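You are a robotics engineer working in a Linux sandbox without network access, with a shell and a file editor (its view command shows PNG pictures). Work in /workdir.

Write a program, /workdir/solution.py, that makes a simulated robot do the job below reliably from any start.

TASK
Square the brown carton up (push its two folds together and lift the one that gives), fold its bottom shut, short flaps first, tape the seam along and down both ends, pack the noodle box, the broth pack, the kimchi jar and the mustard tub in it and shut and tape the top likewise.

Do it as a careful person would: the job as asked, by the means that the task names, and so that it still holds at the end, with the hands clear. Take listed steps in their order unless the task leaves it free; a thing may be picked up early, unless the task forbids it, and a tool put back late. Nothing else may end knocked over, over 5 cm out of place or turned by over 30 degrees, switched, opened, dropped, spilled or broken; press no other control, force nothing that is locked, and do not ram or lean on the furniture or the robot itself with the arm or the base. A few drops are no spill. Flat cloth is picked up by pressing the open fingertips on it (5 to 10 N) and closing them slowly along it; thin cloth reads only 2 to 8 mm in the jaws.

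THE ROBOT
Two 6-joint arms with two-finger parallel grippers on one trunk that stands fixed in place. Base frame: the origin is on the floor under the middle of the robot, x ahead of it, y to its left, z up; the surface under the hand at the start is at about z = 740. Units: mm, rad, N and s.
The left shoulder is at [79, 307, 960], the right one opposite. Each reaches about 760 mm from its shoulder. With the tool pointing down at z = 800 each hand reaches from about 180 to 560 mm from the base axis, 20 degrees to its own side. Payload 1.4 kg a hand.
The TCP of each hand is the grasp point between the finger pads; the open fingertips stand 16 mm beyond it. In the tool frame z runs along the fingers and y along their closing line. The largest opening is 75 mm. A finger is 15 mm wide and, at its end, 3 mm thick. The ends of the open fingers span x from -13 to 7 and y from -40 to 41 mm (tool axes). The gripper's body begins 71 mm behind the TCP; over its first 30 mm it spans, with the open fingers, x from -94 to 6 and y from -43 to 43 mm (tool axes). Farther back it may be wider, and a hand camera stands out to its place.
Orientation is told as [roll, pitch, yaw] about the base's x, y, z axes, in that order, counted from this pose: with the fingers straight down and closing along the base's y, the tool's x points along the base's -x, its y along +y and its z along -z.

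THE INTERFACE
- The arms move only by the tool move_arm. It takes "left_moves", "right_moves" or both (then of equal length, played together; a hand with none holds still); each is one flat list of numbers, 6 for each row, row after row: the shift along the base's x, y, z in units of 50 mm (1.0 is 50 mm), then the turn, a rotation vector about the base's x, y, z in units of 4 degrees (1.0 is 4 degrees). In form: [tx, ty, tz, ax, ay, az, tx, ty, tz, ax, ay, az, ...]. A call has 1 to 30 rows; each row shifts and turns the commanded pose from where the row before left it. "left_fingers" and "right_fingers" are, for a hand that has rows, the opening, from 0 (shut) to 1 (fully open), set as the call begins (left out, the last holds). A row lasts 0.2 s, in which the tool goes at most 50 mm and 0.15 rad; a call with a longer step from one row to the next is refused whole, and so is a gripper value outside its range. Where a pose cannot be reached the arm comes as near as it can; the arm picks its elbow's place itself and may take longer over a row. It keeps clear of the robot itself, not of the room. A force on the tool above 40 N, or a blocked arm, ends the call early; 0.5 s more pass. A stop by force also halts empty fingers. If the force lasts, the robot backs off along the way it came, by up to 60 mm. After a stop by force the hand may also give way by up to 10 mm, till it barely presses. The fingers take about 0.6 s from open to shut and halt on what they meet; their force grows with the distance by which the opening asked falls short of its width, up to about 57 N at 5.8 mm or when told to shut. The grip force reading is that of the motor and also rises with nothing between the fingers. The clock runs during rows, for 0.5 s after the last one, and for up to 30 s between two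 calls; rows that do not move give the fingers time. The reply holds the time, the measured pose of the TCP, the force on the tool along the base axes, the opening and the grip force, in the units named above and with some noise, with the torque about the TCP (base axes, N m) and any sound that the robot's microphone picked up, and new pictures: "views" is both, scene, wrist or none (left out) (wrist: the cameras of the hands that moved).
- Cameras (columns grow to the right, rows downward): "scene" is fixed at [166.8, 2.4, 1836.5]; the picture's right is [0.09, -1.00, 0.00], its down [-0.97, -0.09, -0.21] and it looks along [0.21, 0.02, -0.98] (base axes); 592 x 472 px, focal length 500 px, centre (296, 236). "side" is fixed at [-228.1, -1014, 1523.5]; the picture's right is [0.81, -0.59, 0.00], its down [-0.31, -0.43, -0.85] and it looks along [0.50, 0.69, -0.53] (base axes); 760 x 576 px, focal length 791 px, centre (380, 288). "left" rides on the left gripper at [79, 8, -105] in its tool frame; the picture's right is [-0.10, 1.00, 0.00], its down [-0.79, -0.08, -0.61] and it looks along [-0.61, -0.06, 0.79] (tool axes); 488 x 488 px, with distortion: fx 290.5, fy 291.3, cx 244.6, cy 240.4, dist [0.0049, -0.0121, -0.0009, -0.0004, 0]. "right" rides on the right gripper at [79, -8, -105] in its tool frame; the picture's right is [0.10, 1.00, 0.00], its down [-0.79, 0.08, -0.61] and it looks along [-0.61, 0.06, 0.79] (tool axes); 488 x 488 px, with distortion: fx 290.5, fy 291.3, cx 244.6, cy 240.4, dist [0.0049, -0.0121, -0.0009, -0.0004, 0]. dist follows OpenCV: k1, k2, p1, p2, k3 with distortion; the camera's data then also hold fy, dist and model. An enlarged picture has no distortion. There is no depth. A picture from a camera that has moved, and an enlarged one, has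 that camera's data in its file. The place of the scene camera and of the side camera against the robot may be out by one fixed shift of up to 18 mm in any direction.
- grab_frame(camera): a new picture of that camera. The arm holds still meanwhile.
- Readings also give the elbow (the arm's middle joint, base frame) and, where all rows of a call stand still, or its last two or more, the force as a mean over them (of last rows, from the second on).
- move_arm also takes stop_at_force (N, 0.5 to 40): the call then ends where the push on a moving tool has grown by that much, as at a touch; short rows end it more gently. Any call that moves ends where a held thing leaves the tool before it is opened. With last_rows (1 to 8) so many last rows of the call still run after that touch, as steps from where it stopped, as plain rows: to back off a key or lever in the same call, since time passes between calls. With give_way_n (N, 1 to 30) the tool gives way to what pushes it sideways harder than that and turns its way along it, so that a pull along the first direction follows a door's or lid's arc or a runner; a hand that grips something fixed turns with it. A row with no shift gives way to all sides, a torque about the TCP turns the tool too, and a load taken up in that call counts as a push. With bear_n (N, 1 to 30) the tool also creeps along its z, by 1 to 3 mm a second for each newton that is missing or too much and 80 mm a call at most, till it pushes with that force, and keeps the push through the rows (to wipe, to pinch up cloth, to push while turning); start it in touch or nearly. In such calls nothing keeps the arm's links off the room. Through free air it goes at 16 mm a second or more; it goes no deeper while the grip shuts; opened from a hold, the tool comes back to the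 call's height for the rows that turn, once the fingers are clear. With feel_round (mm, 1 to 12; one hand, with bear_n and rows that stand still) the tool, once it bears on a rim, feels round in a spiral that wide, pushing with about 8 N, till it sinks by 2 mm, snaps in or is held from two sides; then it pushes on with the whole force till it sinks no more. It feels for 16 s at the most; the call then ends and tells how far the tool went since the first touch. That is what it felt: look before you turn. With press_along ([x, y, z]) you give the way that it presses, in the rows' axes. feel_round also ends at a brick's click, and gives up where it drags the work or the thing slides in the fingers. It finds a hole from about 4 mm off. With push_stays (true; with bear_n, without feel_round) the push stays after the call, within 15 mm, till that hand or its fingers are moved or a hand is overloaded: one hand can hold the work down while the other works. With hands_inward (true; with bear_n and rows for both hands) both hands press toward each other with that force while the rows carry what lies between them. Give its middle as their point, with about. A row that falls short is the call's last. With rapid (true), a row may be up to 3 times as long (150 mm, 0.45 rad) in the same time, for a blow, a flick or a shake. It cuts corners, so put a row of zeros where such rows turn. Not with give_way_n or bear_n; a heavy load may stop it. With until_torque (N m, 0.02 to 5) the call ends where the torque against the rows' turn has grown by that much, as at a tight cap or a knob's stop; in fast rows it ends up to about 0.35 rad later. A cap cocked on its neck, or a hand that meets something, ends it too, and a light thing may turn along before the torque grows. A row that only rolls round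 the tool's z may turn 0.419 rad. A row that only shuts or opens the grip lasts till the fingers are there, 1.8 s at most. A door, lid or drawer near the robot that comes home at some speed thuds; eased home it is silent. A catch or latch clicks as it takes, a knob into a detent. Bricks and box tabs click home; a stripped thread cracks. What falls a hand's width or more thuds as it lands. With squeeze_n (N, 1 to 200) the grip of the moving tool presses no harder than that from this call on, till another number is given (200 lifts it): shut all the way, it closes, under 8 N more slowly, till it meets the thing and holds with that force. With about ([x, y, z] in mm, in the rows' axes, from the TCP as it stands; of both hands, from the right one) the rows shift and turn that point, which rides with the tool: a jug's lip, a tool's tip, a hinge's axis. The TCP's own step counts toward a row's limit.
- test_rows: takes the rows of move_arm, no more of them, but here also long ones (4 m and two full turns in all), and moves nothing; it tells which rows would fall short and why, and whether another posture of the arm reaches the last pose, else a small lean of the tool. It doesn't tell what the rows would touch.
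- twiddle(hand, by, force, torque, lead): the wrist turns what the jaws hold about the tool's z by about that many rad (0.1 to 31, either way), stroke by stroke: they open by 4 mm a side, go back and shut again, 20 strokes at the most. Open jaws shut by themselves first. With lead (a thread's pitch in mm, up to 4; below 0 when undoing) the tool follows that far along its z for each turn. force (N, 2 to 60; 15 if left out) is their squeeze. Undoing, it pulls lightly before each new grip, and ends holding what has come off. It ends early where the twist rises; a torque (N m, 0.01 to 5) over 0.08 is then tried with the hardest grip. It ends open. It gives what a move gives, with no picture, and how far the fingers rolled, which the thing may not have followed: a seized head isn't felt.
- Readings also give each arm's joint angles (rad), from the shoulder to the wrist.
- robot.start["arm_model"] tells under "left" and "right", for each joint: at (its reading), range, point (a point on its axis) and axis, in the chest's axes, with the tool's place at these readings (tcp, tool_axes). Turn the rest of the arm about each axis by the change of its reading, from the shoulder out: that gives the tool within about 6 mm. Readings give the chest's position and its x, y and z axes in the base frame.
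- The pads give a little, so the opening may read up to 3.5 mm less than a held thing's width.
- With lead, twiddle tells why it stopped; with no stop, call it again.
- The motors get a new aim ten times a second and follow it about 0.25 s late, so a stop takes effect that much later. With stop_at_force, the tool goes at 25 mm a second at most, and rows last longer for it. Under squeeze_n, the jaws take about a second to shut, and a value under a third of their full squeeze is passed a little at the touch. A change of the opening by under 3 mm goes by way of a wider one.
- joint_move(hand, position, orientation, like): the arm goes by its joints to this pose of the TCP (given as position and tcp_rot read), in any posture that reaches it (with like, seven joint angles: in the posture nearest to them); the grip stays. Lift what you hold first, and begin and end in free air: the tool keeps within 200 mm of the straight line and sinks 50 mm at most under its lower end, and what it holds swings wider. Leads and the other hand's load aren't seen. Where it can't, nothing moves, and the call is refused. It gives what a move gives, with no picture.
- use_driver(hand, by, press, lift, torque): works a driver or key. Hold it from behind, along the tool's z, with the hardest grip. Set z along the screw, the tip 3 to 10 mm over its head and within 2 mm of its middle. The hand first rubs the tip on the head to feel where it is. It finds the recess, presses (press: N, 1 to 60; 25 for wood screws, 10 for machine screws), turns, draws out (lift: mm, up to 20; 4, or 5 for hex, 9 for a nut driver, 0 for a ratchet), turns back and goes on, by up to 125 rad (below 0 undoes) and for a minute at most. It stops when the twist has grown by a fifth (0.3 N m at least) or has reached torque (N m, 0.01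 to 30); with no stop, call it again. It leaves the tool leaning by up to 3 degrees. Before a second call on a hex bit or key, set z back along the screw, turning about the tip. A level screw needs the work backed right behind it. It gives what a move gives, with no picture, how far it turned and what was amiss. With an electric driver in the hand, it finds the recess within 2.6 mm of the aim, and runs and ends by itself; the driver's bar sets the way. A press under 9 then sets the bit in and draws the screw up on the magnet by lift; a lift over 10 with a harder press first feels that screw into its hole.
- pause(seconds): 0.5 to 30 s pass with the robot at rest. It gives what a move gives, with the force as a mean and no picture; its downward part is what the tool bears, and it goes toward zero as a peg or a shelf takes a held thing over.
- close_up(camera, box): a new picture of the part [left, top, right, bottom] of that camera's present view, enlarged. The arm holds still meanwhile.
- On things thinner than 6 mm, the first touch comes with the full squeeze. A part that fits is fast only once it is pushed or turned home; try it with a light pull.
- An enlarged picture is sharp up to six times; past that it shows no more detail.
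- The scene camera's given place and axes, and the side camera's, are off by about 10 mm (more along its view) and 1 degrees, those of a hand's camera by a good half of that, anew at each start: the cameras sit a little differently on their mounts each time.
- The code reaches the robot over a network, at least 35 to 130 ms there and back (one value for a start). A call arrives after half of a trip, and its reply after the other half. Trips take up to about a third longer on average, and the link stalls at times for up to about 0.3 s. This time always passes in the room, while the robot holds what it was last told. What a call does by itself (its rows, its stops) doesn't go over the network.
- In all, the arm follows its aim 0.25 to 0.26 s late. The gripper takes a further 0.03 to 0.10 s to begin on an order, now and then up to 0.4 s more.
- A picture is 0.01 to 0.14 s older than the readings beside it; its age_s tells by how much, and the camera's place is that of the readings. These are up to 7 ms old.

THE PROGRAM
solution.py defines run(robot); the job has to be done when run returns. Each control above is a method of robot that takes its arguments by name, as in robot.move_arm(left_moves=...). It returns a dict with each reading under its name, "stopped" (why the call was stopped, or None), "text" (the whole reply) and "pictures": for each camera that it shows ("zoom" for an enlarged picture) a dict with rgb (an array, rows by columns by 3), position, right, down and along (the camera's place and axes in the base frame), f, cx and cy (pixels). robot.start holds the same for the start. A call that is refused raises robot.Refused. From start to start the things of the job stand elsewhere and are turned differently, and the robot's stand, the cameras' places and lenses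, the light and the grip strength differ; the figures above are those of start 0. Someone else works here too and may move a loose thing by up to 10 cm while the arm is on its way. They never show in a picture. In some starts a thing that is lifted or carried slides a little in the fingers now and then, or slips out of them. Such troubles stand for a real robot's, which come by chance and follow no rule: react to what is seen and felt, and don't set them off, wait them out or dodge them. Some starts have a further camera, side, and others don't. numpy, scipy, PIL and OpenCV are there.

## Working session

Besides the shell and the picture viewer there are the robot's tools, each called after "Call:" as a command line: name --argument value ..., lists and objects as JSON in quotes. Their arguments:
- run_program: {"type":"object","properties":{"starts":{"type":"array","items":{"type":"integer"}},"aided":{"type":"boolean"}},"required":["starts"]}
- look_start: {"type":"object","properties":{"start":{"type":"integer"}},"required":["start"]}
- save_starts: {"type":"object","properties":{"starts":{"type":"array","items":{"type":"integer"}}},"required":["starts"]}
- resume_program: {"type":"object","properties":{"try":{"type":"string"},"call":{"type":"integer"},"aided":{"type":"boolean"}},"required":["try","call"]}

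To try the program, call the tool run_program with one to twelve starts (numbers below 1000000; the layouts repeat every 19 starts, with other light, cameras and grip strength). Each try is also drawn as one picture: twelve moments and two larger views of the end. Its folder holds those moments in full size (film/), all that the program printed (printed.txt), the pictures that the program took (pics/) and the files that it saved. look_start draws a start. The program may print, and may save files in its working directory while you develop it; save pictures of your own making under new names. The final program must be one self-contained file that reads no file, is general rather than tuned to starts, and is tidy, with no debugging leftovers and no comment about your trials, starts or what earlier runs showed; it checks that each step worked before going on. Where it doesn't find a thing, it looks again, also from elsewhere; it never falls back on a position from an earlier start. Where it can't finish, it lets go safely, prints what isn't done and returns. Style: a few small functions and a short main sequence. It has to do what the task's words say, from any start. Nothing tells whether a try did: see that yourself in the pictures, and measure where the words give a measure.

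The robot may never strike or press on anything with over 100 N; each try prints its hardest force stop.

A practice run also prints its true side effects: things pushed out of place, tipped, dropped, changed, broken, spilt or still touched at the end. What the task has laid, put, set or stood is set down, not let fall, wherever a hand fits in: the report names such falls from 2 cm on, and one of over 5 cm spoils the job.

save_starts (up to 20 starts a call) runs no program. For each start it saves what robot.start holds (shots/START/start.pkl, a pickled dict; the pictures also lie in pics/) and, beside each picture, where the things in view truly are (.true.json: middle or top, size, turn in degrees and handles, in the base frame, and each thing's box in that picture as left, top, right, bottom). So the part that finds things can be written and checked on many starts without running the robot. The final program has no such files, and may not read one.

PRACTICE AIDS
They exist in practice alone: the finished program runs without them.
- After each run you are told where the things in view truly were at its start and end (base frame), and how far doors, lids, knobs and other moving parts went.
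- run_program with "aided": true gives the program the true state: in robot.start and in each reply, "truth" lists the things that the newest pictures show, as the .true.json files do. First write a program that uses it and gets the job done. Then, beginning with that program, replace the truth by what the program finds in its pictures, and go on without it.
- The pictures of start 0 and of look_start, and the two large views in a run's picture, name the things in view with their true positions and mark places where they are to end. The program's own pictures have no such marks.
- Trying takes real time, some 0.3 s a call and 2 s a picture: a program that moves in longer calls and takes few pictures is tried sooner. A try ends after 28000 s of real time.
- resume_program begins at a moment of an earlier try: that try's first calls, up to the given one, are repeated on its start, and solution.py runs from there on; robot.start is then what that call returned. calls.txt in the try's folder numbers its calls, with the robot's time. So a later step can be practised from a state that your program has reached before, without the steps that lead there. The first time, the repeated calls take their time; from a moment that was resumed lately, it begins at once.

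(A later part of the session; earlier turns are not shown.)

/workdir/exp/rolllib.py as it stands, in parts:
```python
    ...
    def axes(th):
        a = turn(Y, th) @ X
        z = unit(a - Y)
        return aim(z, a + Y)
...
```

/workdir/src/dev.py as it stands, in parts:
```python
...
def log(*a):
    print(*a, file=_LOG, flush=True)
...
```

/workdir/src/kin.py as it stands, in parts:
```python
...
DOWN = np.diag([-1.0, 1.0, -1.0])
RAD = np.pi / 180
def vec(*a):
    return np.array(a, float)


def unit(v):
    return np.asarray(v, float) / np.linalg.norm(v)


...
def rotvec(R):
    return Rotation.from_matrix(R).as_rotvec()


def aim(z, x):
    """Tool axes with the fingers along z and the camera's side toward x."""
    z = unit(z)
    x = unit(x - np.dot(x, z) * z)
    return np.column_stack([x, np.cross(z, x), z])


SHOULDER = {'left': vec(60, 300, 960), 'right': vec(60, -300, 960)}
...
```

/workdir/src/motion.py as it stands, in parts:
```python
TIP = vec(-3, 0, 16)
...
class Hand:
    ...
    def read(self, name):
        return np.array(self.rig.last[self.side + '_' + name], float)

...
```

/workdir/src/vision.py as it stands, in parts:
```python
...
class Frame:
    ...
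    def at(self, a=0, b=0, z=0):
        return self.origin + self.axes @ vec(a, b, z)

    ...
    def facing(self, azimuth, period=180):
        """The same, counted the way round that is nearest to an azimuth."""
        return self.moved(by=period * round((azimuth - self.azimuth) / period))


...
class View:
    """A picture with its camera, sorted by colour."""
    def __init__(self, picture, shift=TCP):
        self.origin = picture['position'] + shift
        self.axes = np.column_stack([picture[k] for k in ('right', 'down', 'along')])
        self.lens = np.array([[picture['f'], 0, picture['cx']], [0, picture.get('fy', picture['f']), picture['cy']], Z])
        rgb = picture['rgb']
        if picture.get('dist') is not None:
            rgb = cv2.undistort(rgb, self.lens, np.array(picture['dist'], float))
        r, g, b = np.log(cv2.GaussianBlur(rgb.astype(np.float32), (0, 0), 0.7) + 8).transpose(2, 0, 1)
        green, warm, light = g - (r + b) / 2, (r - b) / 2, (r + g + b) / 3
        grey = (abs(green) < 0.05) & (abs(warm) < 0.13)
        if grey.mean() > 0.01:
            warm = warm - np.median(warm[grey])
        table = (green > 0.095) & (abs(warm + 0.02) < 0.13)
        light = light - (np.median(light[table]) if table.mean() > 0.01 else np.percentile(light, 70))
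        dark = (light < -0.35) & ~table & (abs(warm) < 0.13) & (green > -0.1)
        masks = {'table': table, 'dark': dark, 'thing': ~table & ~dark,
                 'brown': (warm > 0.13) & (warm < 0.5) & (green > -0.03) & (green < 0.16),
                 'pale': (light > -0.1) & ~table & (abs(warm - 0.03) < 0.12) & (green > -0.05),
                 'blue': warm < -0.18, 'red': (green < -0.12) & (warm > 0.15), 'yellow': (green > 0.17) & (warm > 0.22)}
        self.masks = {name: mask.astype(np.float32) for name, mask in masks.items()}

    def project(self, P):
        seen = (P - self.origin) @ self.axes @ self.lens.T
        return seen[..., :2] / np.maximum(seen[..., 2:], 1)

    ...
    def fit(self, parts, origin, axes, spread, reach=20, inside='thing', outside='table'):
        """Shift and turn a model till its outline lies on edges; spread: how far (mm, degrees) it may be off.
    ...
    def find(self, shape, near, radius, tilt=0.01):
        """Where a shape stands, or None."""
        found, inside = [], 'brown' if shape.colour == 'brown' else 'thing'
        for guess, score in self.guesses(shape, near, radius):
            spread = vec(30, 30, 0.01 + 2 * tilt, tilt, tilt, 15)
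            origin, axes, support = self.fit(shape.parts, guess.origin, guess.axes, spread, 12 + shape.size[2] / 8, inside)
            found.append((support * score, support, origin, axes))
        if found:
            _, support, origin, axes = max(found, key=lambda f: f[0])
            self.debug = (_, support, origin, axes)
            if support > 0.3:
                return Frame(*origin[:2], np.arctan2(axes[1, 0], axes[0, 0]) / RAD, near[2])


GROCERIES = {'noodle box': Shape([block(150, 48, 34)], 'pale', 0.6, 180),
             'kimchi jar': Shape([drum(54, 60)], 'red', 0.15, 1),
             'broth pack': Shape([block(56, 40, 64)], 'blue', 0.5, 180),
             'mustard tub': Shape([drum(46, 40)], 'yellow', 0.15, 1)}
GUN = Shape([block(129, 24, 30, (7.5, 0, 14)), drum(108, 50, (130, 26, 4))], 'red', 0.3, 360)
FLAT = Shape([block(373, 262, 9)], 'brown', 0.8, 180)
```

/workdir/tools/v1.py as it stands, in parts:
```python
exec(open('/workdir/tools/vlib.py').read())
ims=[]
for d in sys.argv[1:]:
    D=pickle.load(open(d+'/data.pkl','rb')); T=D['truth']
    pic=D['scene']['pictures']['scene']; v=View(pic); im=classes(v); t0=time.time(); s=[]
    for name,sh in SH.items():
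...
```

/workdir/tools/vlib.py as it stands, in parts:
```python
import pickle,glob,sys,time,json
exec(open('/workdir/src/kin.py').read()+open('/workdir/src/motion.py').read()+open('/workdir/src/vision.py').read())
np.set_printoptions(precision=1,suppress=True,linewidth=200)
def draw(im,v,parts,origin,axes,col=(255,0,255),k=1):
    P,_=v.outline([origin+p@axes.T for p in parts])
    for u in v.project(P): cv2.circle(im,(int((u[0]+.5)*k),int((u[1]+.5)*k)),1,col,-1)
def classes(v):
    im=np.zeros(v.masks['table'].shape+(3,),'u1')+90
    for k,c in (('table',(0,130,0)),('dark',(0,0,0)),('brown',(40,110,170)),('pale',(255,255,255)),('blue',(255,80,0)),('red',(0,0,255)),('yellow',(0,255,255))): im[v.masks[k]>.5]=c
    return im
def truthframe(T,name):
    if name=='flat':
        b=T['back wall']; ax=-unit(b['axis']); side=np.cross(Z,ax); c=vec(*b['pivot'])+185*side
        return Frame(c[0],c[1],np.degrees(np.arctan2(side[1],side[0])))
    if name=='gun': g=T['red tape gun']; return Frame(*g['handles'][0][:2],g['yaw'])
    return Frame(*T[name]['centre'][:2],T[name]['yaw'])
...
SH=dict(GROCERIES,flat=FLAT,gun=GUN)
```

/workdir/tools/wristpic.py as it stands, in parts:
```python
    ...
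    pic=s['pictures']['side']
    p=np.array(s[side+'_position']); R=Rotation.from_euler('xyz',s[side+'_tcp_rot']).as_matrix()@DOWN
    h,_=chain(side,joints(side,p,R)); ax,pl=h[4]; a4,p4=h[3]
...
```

View /workdir/view/a.png

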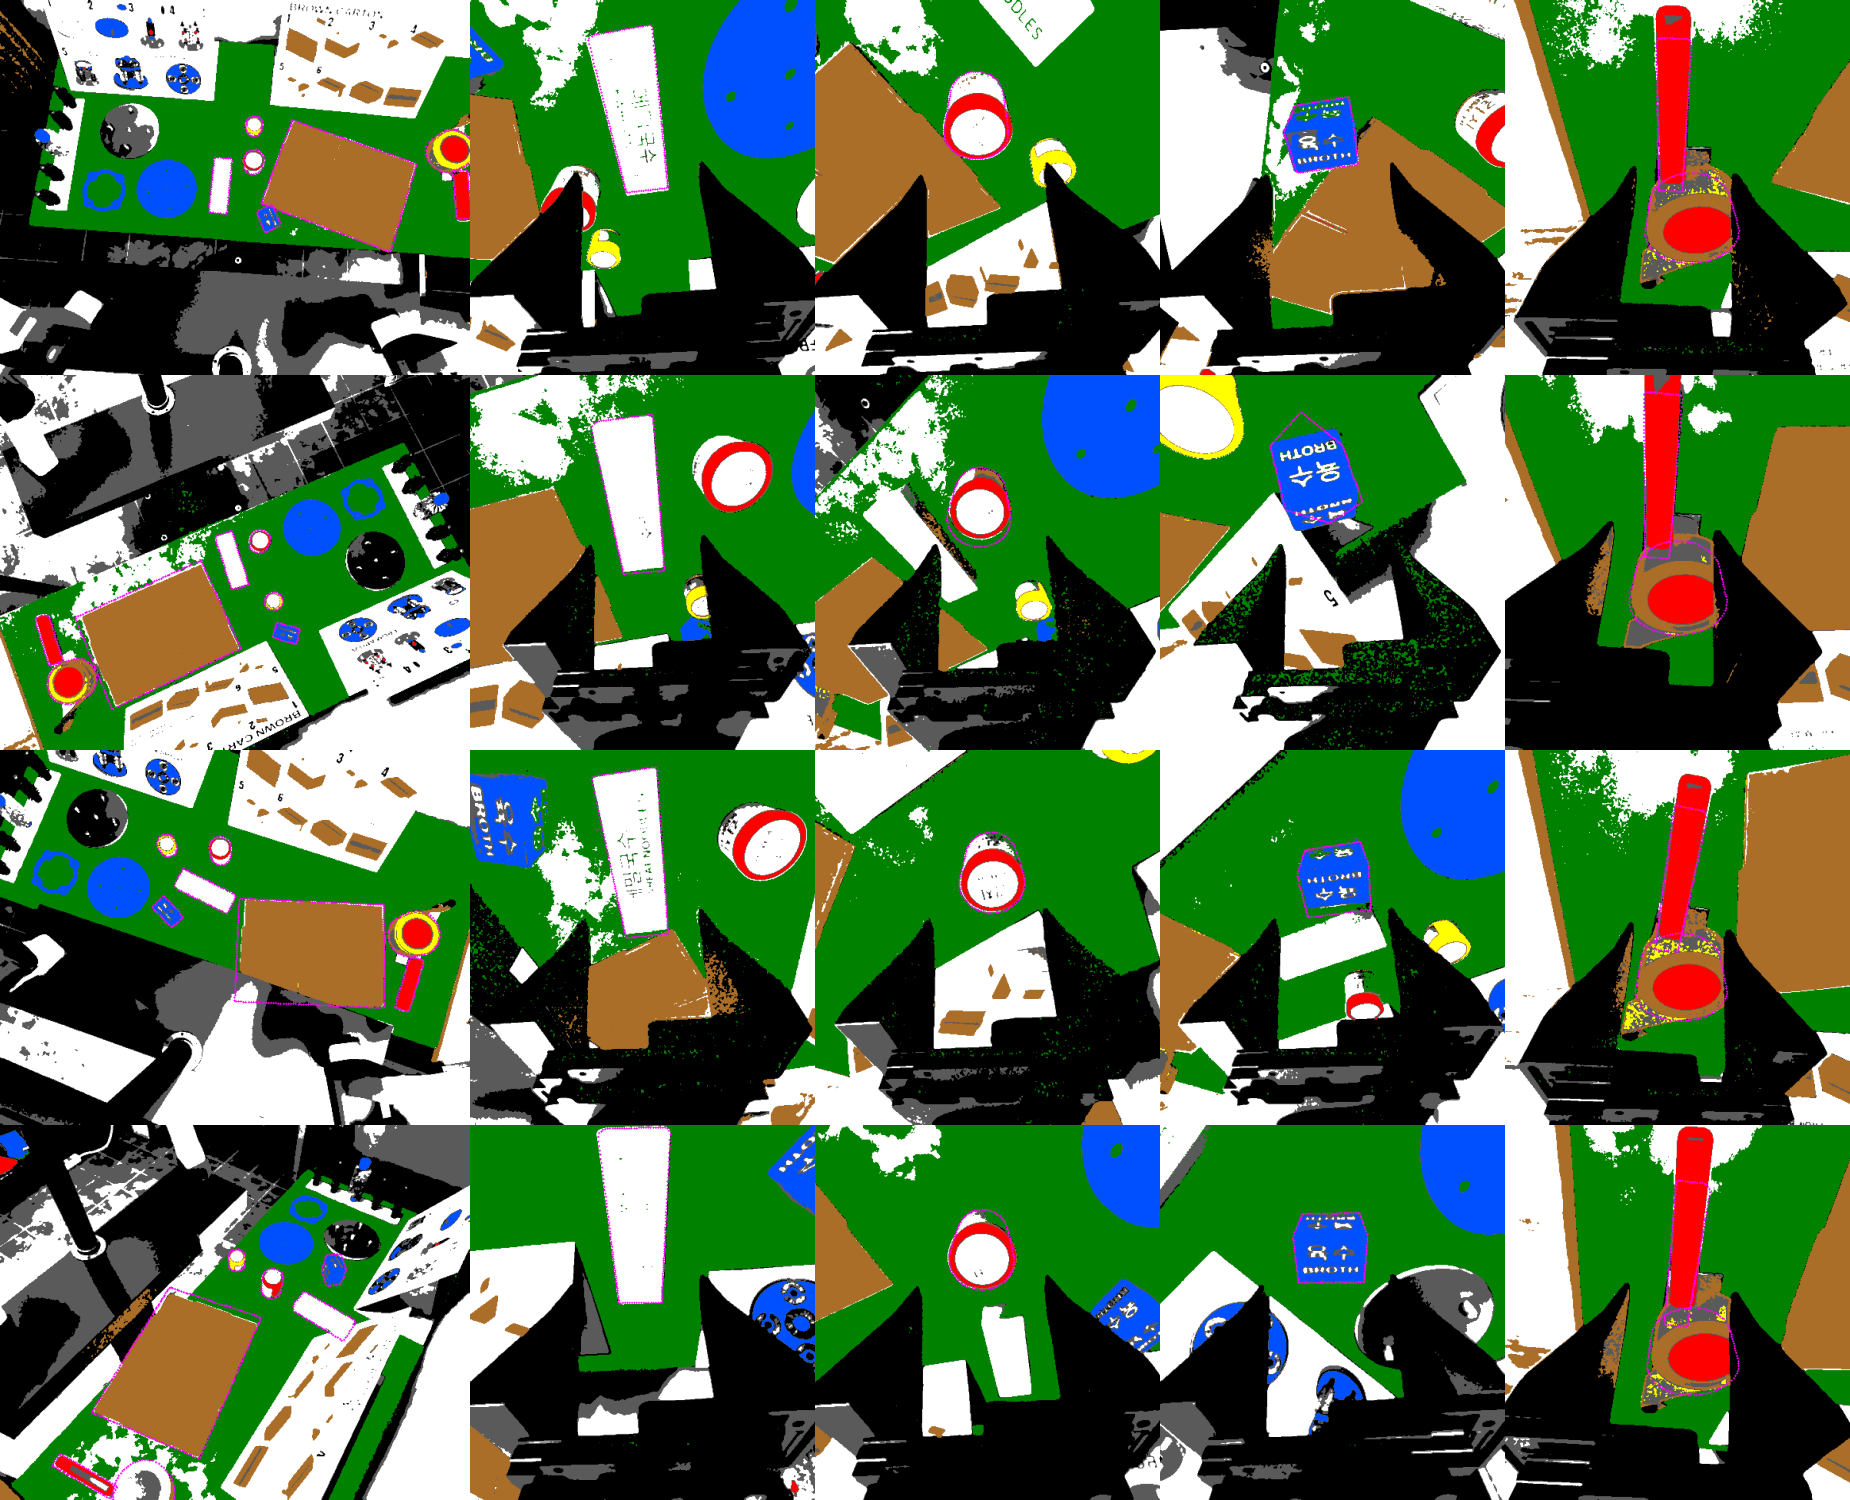

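```bash
cd /workdir
python3 - <<'E'
s=open('/workdir/src/vision.py').read()
a=s.index("        r, g, b = np.log("); b=s.index("        self.masks = {name")
s=s[:a]+'''        r, g, b = np.log(cv2.GaussianBlur(rgb.astype(np.float32), (0, 0), 0.7) + 12).transpose(2, 0, 1)
        green, warm, light = g - (r + b) / 2, (r - b) / 2, (r + g + b) / 3
        grey = (abs(green) < 0.04) & (abs(warm) < 0.12) & (light > 4)
        if grey.mean() > 0.003:
            warm = warm - np.median(warm[grey])
        table = (green > 0.1) & (abs(warm) < 0.1)
        light = light - (np.median(light[table]) if table.mean() > 0.01 else np.percentile(light, 70))
        table = (green - warm > np.interp(light, (-1, 0, 0.3), (0.1, 0.075, 0.04))) & (green + warm > 0.03) & (abs(warm) < 0.15)
        dark = (light < -0.35) & ~table & (abs(warm) < 0.13) & (green > -0.1)
        red = (green < -0.12) & (warm > 0.15)
        masks = {'table': table, 'dark': dark, 'light': ~dark, 'thing': ~table & ~dark, 'red': red, 'not red': ~red & ~dark,
                 'brown': (warm > 0.12) & (warm < 0.5) & (green > -0.03) & (green < 0.16) & ~table,
                 'pale': (light > -0.1) & ~table & (abs(warm - 0.03) < 0.12) & (green > -0.05),
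                 'blue': warm < -0.17, 'yellow': (green > 0.16) & (warm > 0.2)}
'''+s[b:]
s=s.replace("0.01 + 2 * tilt","15")
open('/workdir/src/vision.py','w').write(s)
E
cat > tools/v2.py <<'E'
exec(open('/workdir/tools/vlib.py').read())
from scipy.optimize import least_squares
FINGER=np.array([(x,s*y,z) for x,y,z in ((5,2.5,16),(-7,2.5,16),(5,7.5,-10),(-31,7.5,-10),(5,15,-30),(-50,15,-30)) for s in (1,-1)],float)
ims=[]
for d in sys.argv[1:]:
    D=pickle.load(open(d+'/data.pkl','rb')); T=D['truth']
    pic=D['scene']['pictures']['scene']; v=View(pic); obs=[]
    for name,sh in SH.items():
        f=v.find(sh,vec(430,50 if name in GROCERIES else -250,740),450)
        if not f or name=='gun': continue
        _,sup,o,A=v.debug; t=truthframe(T,name)
        if name=='flat': print('flat dz %.1f sup %.2f'%(o[2]-740,sup),o-t.origin); obs+=[(t.facing(f.azimuth).at(a,b,5),v.project(o+A@vec(a,b,5))) for a in(-185,185) for b in(-131,131)]
        else: obs.append((t.at(0,0,sh.size[2]/2),v.project(o+vec(0,0,sh.size[2]/2))))
    P=np.array([o[0] for o in obs]); U=np.array([o[1] for o in obs]); o0,A0=v.origin.copy(),v.axes.copy()
    def res(x):
        v.origin=o0+x[:3]; v.axes=Rotation.from_rotvec(x[3:]*RAD).as_matrix()@A0
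        return np.r_[(v.project(P)-U).ravel()/.5,x[:3]/15,x[3:]/1]
    s=least_squares(res,np.zeros(6)); res(s.x); print(d[-8:],s.x,'rms %.2f'%(.5*s.fun[:-6].std()))
    z=View(D['tips']['pictures']['zoom']); z.origin=v.origin; z.axes=Rotation.from_rotvec(s.x[3:]*RAD).as_matrix()@z.axes
    im=classes(z)
    for side in ('left','right'):
        r=D['tips']; p=vec(*r[side+'_position']); R=Rotation.from_euler('xyz',r[side+'_tcp_rot']).as_matrix()@DOWN
        o,A,sup=z.fit([FINGER],p,R,vec(20,20,.01,.01,.01,4),15,'dark','light'); draw(im,z,[FINGER],o,A); draw(im,z,[FINGER],p,R,(255,255,0))
        print('   ',side,o-p,rotvec(A@R.T)/RAD,'%.2f'%sup)
    ims.append(im)
cv2.imwrite('view/b.png',np.vstack([np.hstack(ims[:2]),np.hstack(ims[2:4])]))
E
python3 tools/v2.py runs/061*;  python3 tools/v1.py runs/061*
```

```text
flat dz 5.2 sup 0.93 [8.1 0.6 5.2]
1_start0 [-12.5  15.2 -15.8  -0.6  -0.6  -1.3] rms 0.61
1_start0 nood(  3,  3,  1) 1.18/1.00 kimc(  9,  2,  0) 0.90/1.00 brot(  6, -3,  3) 0.82/0.83 must(  9,  4, -0) 1.16/1.00 flat(  8,  1,  2) 0.85/0.93 gun( 17,  2,  2) 0.28/0.43 1.6s
   wrist nood(  2, -5,  3) 1.07/1.00 kimc( -0,-11, -0) 0.68/0.88 brot(-10,-23,-90) 0.31/0.42 must(  3,-10, -0) 0.87/0.92 gun( 17, -4,  3) 0.31/0.47
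_start12 nood( -1,-18, -0) 0.97/1.00 kimc( -2,-20, -0) 1.16/1.00 brot( -8,-19,  1) 1.19/1.00 must( -4,-18, -0) 1.09/1.00 flat( -3,-16,  0) 0.55/0.76 gun( -2, -4,  1) 0.70/0.79 1.6s
   wrist nood( 13,-12,  0) 1.00/1.00 kimc(  5,-13, -0) 1.08/1.00 brot( -2,  0,-88) 0.31/0.53 must( 30,-17, -0) 0.96/1.00 gun(  2,-13,  1) 0.30/0.48
_start17 nood(-20, 13,  0) 1.15/1.00 kimc(-21, 14,  0) 1.05/1.00 brot(-18, 10, -2) 1.10/1.00 must(-21, 11,  0) 1.15/1.00 flat(-16, 18, -0) 0.30/0.56 gun(-21, 28,  0) 0.71/0.76 1.4s
   wrist nood( -5,  4,  2) 0.91/0.98 kimc( -2,  4, -0) 1.07/1.00 brot( -1,  2,  2) 0.76/0.74 must( -2, -1,  0) 1.09/0.95 gun( 37, -4, -5) 0.26/0.45
1_start8 nood( -2, -5,  0) 0.55/0.76 kimc( -1, -0,  0) 0.93/1.00 brot( -1,-14, -7) 0.69/0.83 must(  5, -2,  0) 0.70/0.84 flat( -7, 14, -0) 0.34/0.49 gun( -3, 14, -0) 0.13/0.60 1.4s
   wrist nood( -3, -3, -4) 0.92/0.91 kimc( -5, -4, -0) 0.96/0.90 brot( -2, -6, -5) 0.98/1.00 must( -6, -3,  0) 0.93/0.78 gun( 38,  5, -2) 0.25/0.38Traceback (most recent call last):
  File "/workdir/tools/v2.py", line 22, in <module>
    r=D['tips']; p=vec(*r[side+'_position']); R=Rotation.from_euler('xyz',r[side+'_tcp_rot']).as_matrix()@DOWN
                        ~^^^^^^^^^^^^^^^^^^
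KeyError: 'left_position'
```

View /workdir/view/b.png

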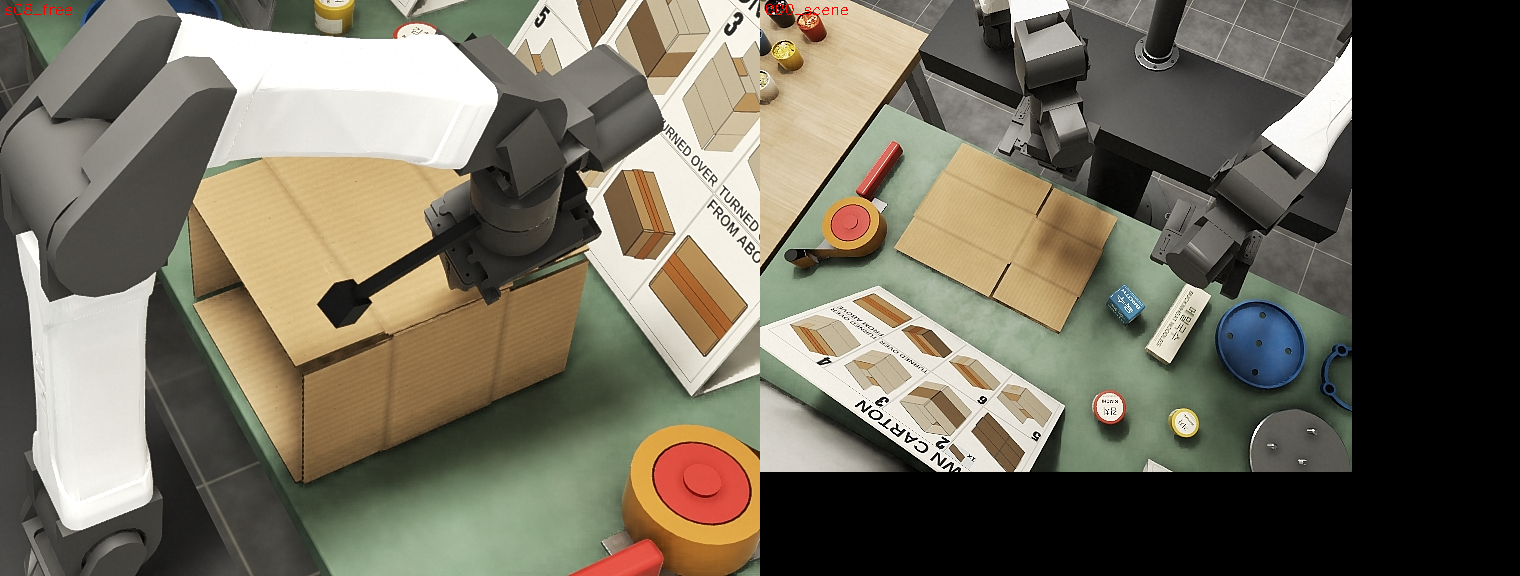

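```bash
cd /workdir && cat > /tmp/t.py <<'E'
exec(open('/workdir/tools/vlib.py').read())
ims=[]
for d in sorted(glob.glob('runs/061*')):
    D=pickle.load(open(d+'/data.pkl','rb')); T=D['truth']
    pic=D['scene']['pictures']['scene']; v=View(pic); t=truthframe(T,'flat')
    g=np.arange(-230,231)*1.0; h=np.arange(-170,171)*1.0
    grid=t.origin+5*Z+g[None,:,None]*t.along+h[:,None,None]*t.across
    uv=v.project(grid).astype('f4')
    a=cv2.remap(pic['rgb'][...,::-1].copy(),uv,None,cv2.INTER_CUBIC); b=cv2.remap(classes(v),uv,None,cv2.INTER_NEAREST)
    for im in (a,b): cv2.rectangle(im,(230-186,170-131),(230+186,170+131),(255,0,255),1)
    ims.append(np.vstack([a,b]))
cv2.imwrite('view/b.png',np.hstack(ims))
E
python3 /tmp/t.py
```

```text
(no output)
```

View /workdir/view/b.png

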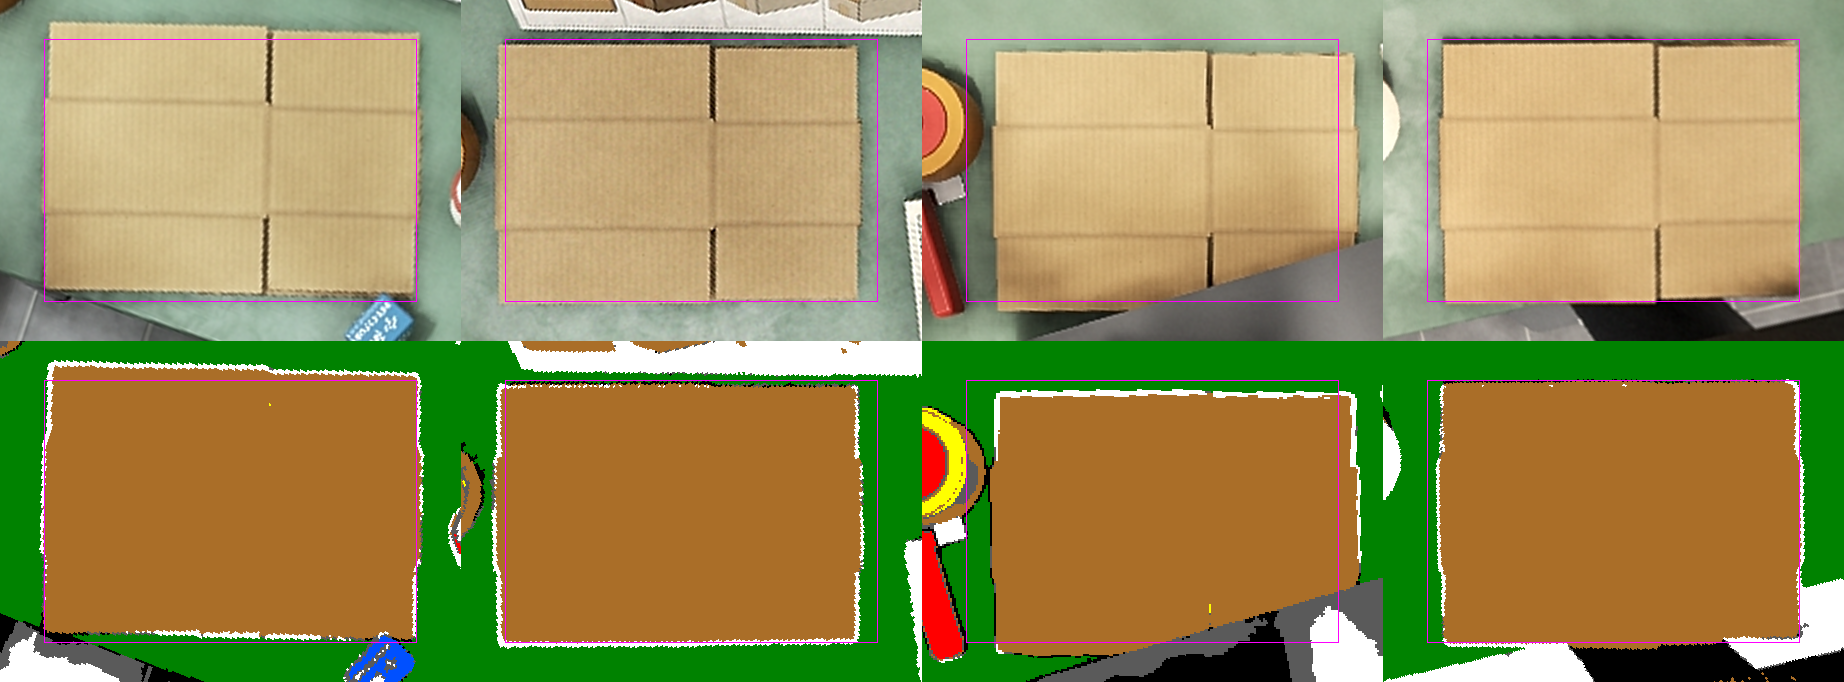

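```bash
cd /workdir && sed -i 's/block(373, 262, 9)/block(365, 261, 9)/; s/vec(30, 30, 15, tilt/vec(30, 30, 25, tilt/' src/vision.py && python3 - <<'E'
s=open('/workdir/tools/v2.py').read()
s=s.replace("r=D['tips']; p=vec(*r[side+'_position']); R=Rotation.from_euler('xyz',r[side+'_tcp_rot']).as_matrix()@DOWN",
"c=truthframe(T,'flat').at(0,0,120)+(90 if side=='left' else -60)*Y; c[0]=max(c[0],380); out=unit((c-SHOULDER[side])*(1,1,0)); R=aim(out*np.sin(60*RAD)-Z*.5,np.cross(out,Z)*(1 if side=='right' else -1)); p=c-R@TIP")
open('/workdir/tools/v2.py','w').write(s)
E
python3 tools/v2.py runs/061*
```

```text
flat dz 18.2 sup 0.94 [ 4.9  3.6 18.2]
1_start0 [-10.7  11.1 -21.8  -0.4  -0.6  -1.3] rms 0.61
    left [-5.4  4.4 -0. ] [-0.  -0.  -0.7] 0.64
    right [-6.   1.7 -0. ] [-0. -0.  0.] 0.47
flat dz -9.3 sup 0.97 [ -3.1 -14.5  -9.3]
_start12 [ 4.5  0.2 19.7  0.8  0.  -0.2] rms 0.46
    left [ 5.   9.7 -0. ] [0.  0.  0.6] 0.78
    right [-1.2  1.9  0. ] [ 0.  -0.   1.5] 0.67
flat dz -4.2 sup 0.65 [-18.   19.3  -4.2]
_start17 [ 17.3 -30.1  15.3   0.7   0.1   0.1] rms 0.68
    left [-9.8 -3.9  0. ] [ 0.  -0.  -0.7] 0.71
    right [-0.2 -1.   0. ] [-0.  -0.   0.2] 0.46
flat dz -11.8 sup 0.72 [ -5.7  10.6 -11.8]
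1_start8 [ -3.  -13.9  18.8   0.3  -0.8   0.3] rms 0.45
    left [ 5.5  2.9 -0. ] [ 0.   0.  -1.5] 0.70
    right [-4.2 -6.4 -0. ] [ 0.  -0.   0.3] 0.65
```

View /workdir/view/b.png

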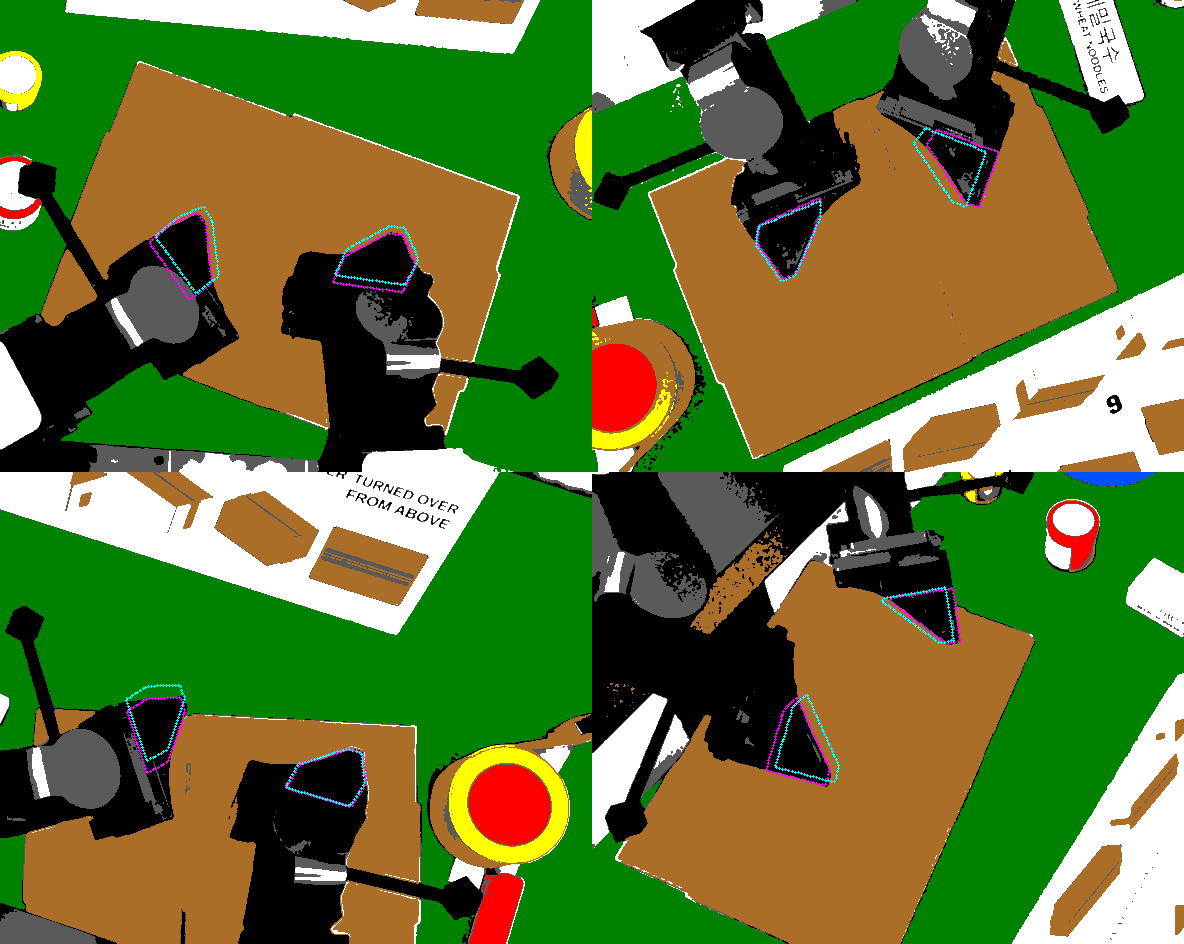

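```bash
cd /workdir
cat > /tmp/t.py <<'E'
exec(open('/workdir/tools/vlib.py').read())
def fingers(w): return [np.array([(x,s*(w/2+y*k),z) for x,y,z in ((5,2.5,16),(-7,2.5,16),(5,7.5,-10),(-31,7.5,-10),(5,15,-30),(-50,15,-30)) for k in (0,1)],float) for s in (1,-1)]
ims=[];g=[]
for d in sorted(glob.glob('runs/061*')):
    D=pickle.load(open(d+'/data.pkl','rb')); T=D['truth']; s=[]
    for name in ('noodle box','kimchi jar','mustard tub','broth pack','gunfar'):
        pic=list(D[name]['pictures'].values())[0]; v=View(pic)
        side='right' if name=='gunfar' else 'left'
        j=json.load(open(glob.glob('shots/%s/pics/000_%s.json'%(d.split('start')[1],side))[0]))
        S=pickle.load(open('shots/%s/start.pkl'%d.split('start')[1],'rb')); p0=S['pictures'][side]
        R0=Rotation.from_euler('xyz',S[side+'_tcp_rot']).as_matrix()@DOWN; A0=np.column_stack([p0[k] for k in('right','down','along')])
        R=v.axes@A0.T@R0; p=v.origin-R@R0.T@(p0['position']-vec(*S[side+'_position']))
        o,A,sup=v.fit(fingers(75),p,R,vec(6,6,6,.01,.01,.01),8,'dark','light')
        s.append('%s %.2f'%((o-p)@R,sup))
        if name=='noodle box':
            im=cv2.undistort(pic['rgb'],v.lens,np.array(pic['dist']))[...,::-1].copy(); draw(im,v,fingers(75),o,A); ims.append(im[140:440,20:480])
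    print(d[-8:],*s)
    pic=D['scene']['pictures']['scene']; v=View(pic); f=v.find(FLAT,vec(430,-250,740),450); _,_,o,_=v.debug; t=truthframe(T,'flat'); v.origin=v.origin-(o-t.origin); t=truthframe(T,'gun')
    a=np.arange(-90,270)*1.0; b=np.arange(-80,110)*1.0
    uv=v.project(t.origin+50*Z+a[None,:,None]*t.along-b[::-1,None,None]*-t.across).astype('f4')
    im=cv2.remap(pic['rgb'][...,::-1].copy(),uv,None,cv2.INTER_CUBIC)
    q=lambda a,b:(int(a+90),int(109-b))
    cv2.rectangle(im,q(-57,12),q(72,-12),(255,255,0)); cv2.circle(im,q(130,26),54,(255,255,0)); cv2.circle(im,q(130,26),34,(255,255,0)); cv2.circle(im,q(234,-35),12,(255,255,0))
    g.append(cv2.resize(im,(460,243)))
cv2.imwrite('view/b.png',np.vstack([np.hstack(ims),np.hstack(g)]))
print(T['red tape gun'])
E
python3 /tmp/t.py
```

```text
1_start0 [-0.7 -2.7 -9.9] 0.67 [ -0.7  -2.6 -11.4] 0.67 [  0.5  -1.8 -11.4] 0.46 [-1.  -2.7 -9.1] 0.57 [ -1.    5.  -13.6] 0.68
_start12 [-6.9  1.   1. ] 0.65 [-6.9  0.7 -0.6] 0.64 [-8.2  0.7  2.3] 0.60 [-6.8  1.3  0. ] 0.63 [ 9.5 -9.  -9.3] 0.65
_start17 [-3.1 -1.1 -0.8] 0.62 [-2.9 -0.8 -0.3] 0.67 [-2.9 -1.   0.2] 0.61 [-3.  -0.8 -1. ] 0.65 [ -6.8   0.3 -10.4] 0.67
1_start8 [ 7.2 -3.  -4.1] 0.59 [  8.4  -3.5 -10.2] 0.65 [  9.   -3.2 -11. ] 0.66 [ 8.8 -3.2 -6.6] 0.57 [  5.7  -0.7 -15.4] 0.68
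{'name': 'red tape gun', 'centre': [410.0, -370.0, 769.0], 'size': [307.0, 125.0, 58.0], 'yaw': 8.0, 'tilt': 0, 'foot_top_z': [740.0, 798.0], 'handles': [[320.0, -400.0, 769.0]]}
```

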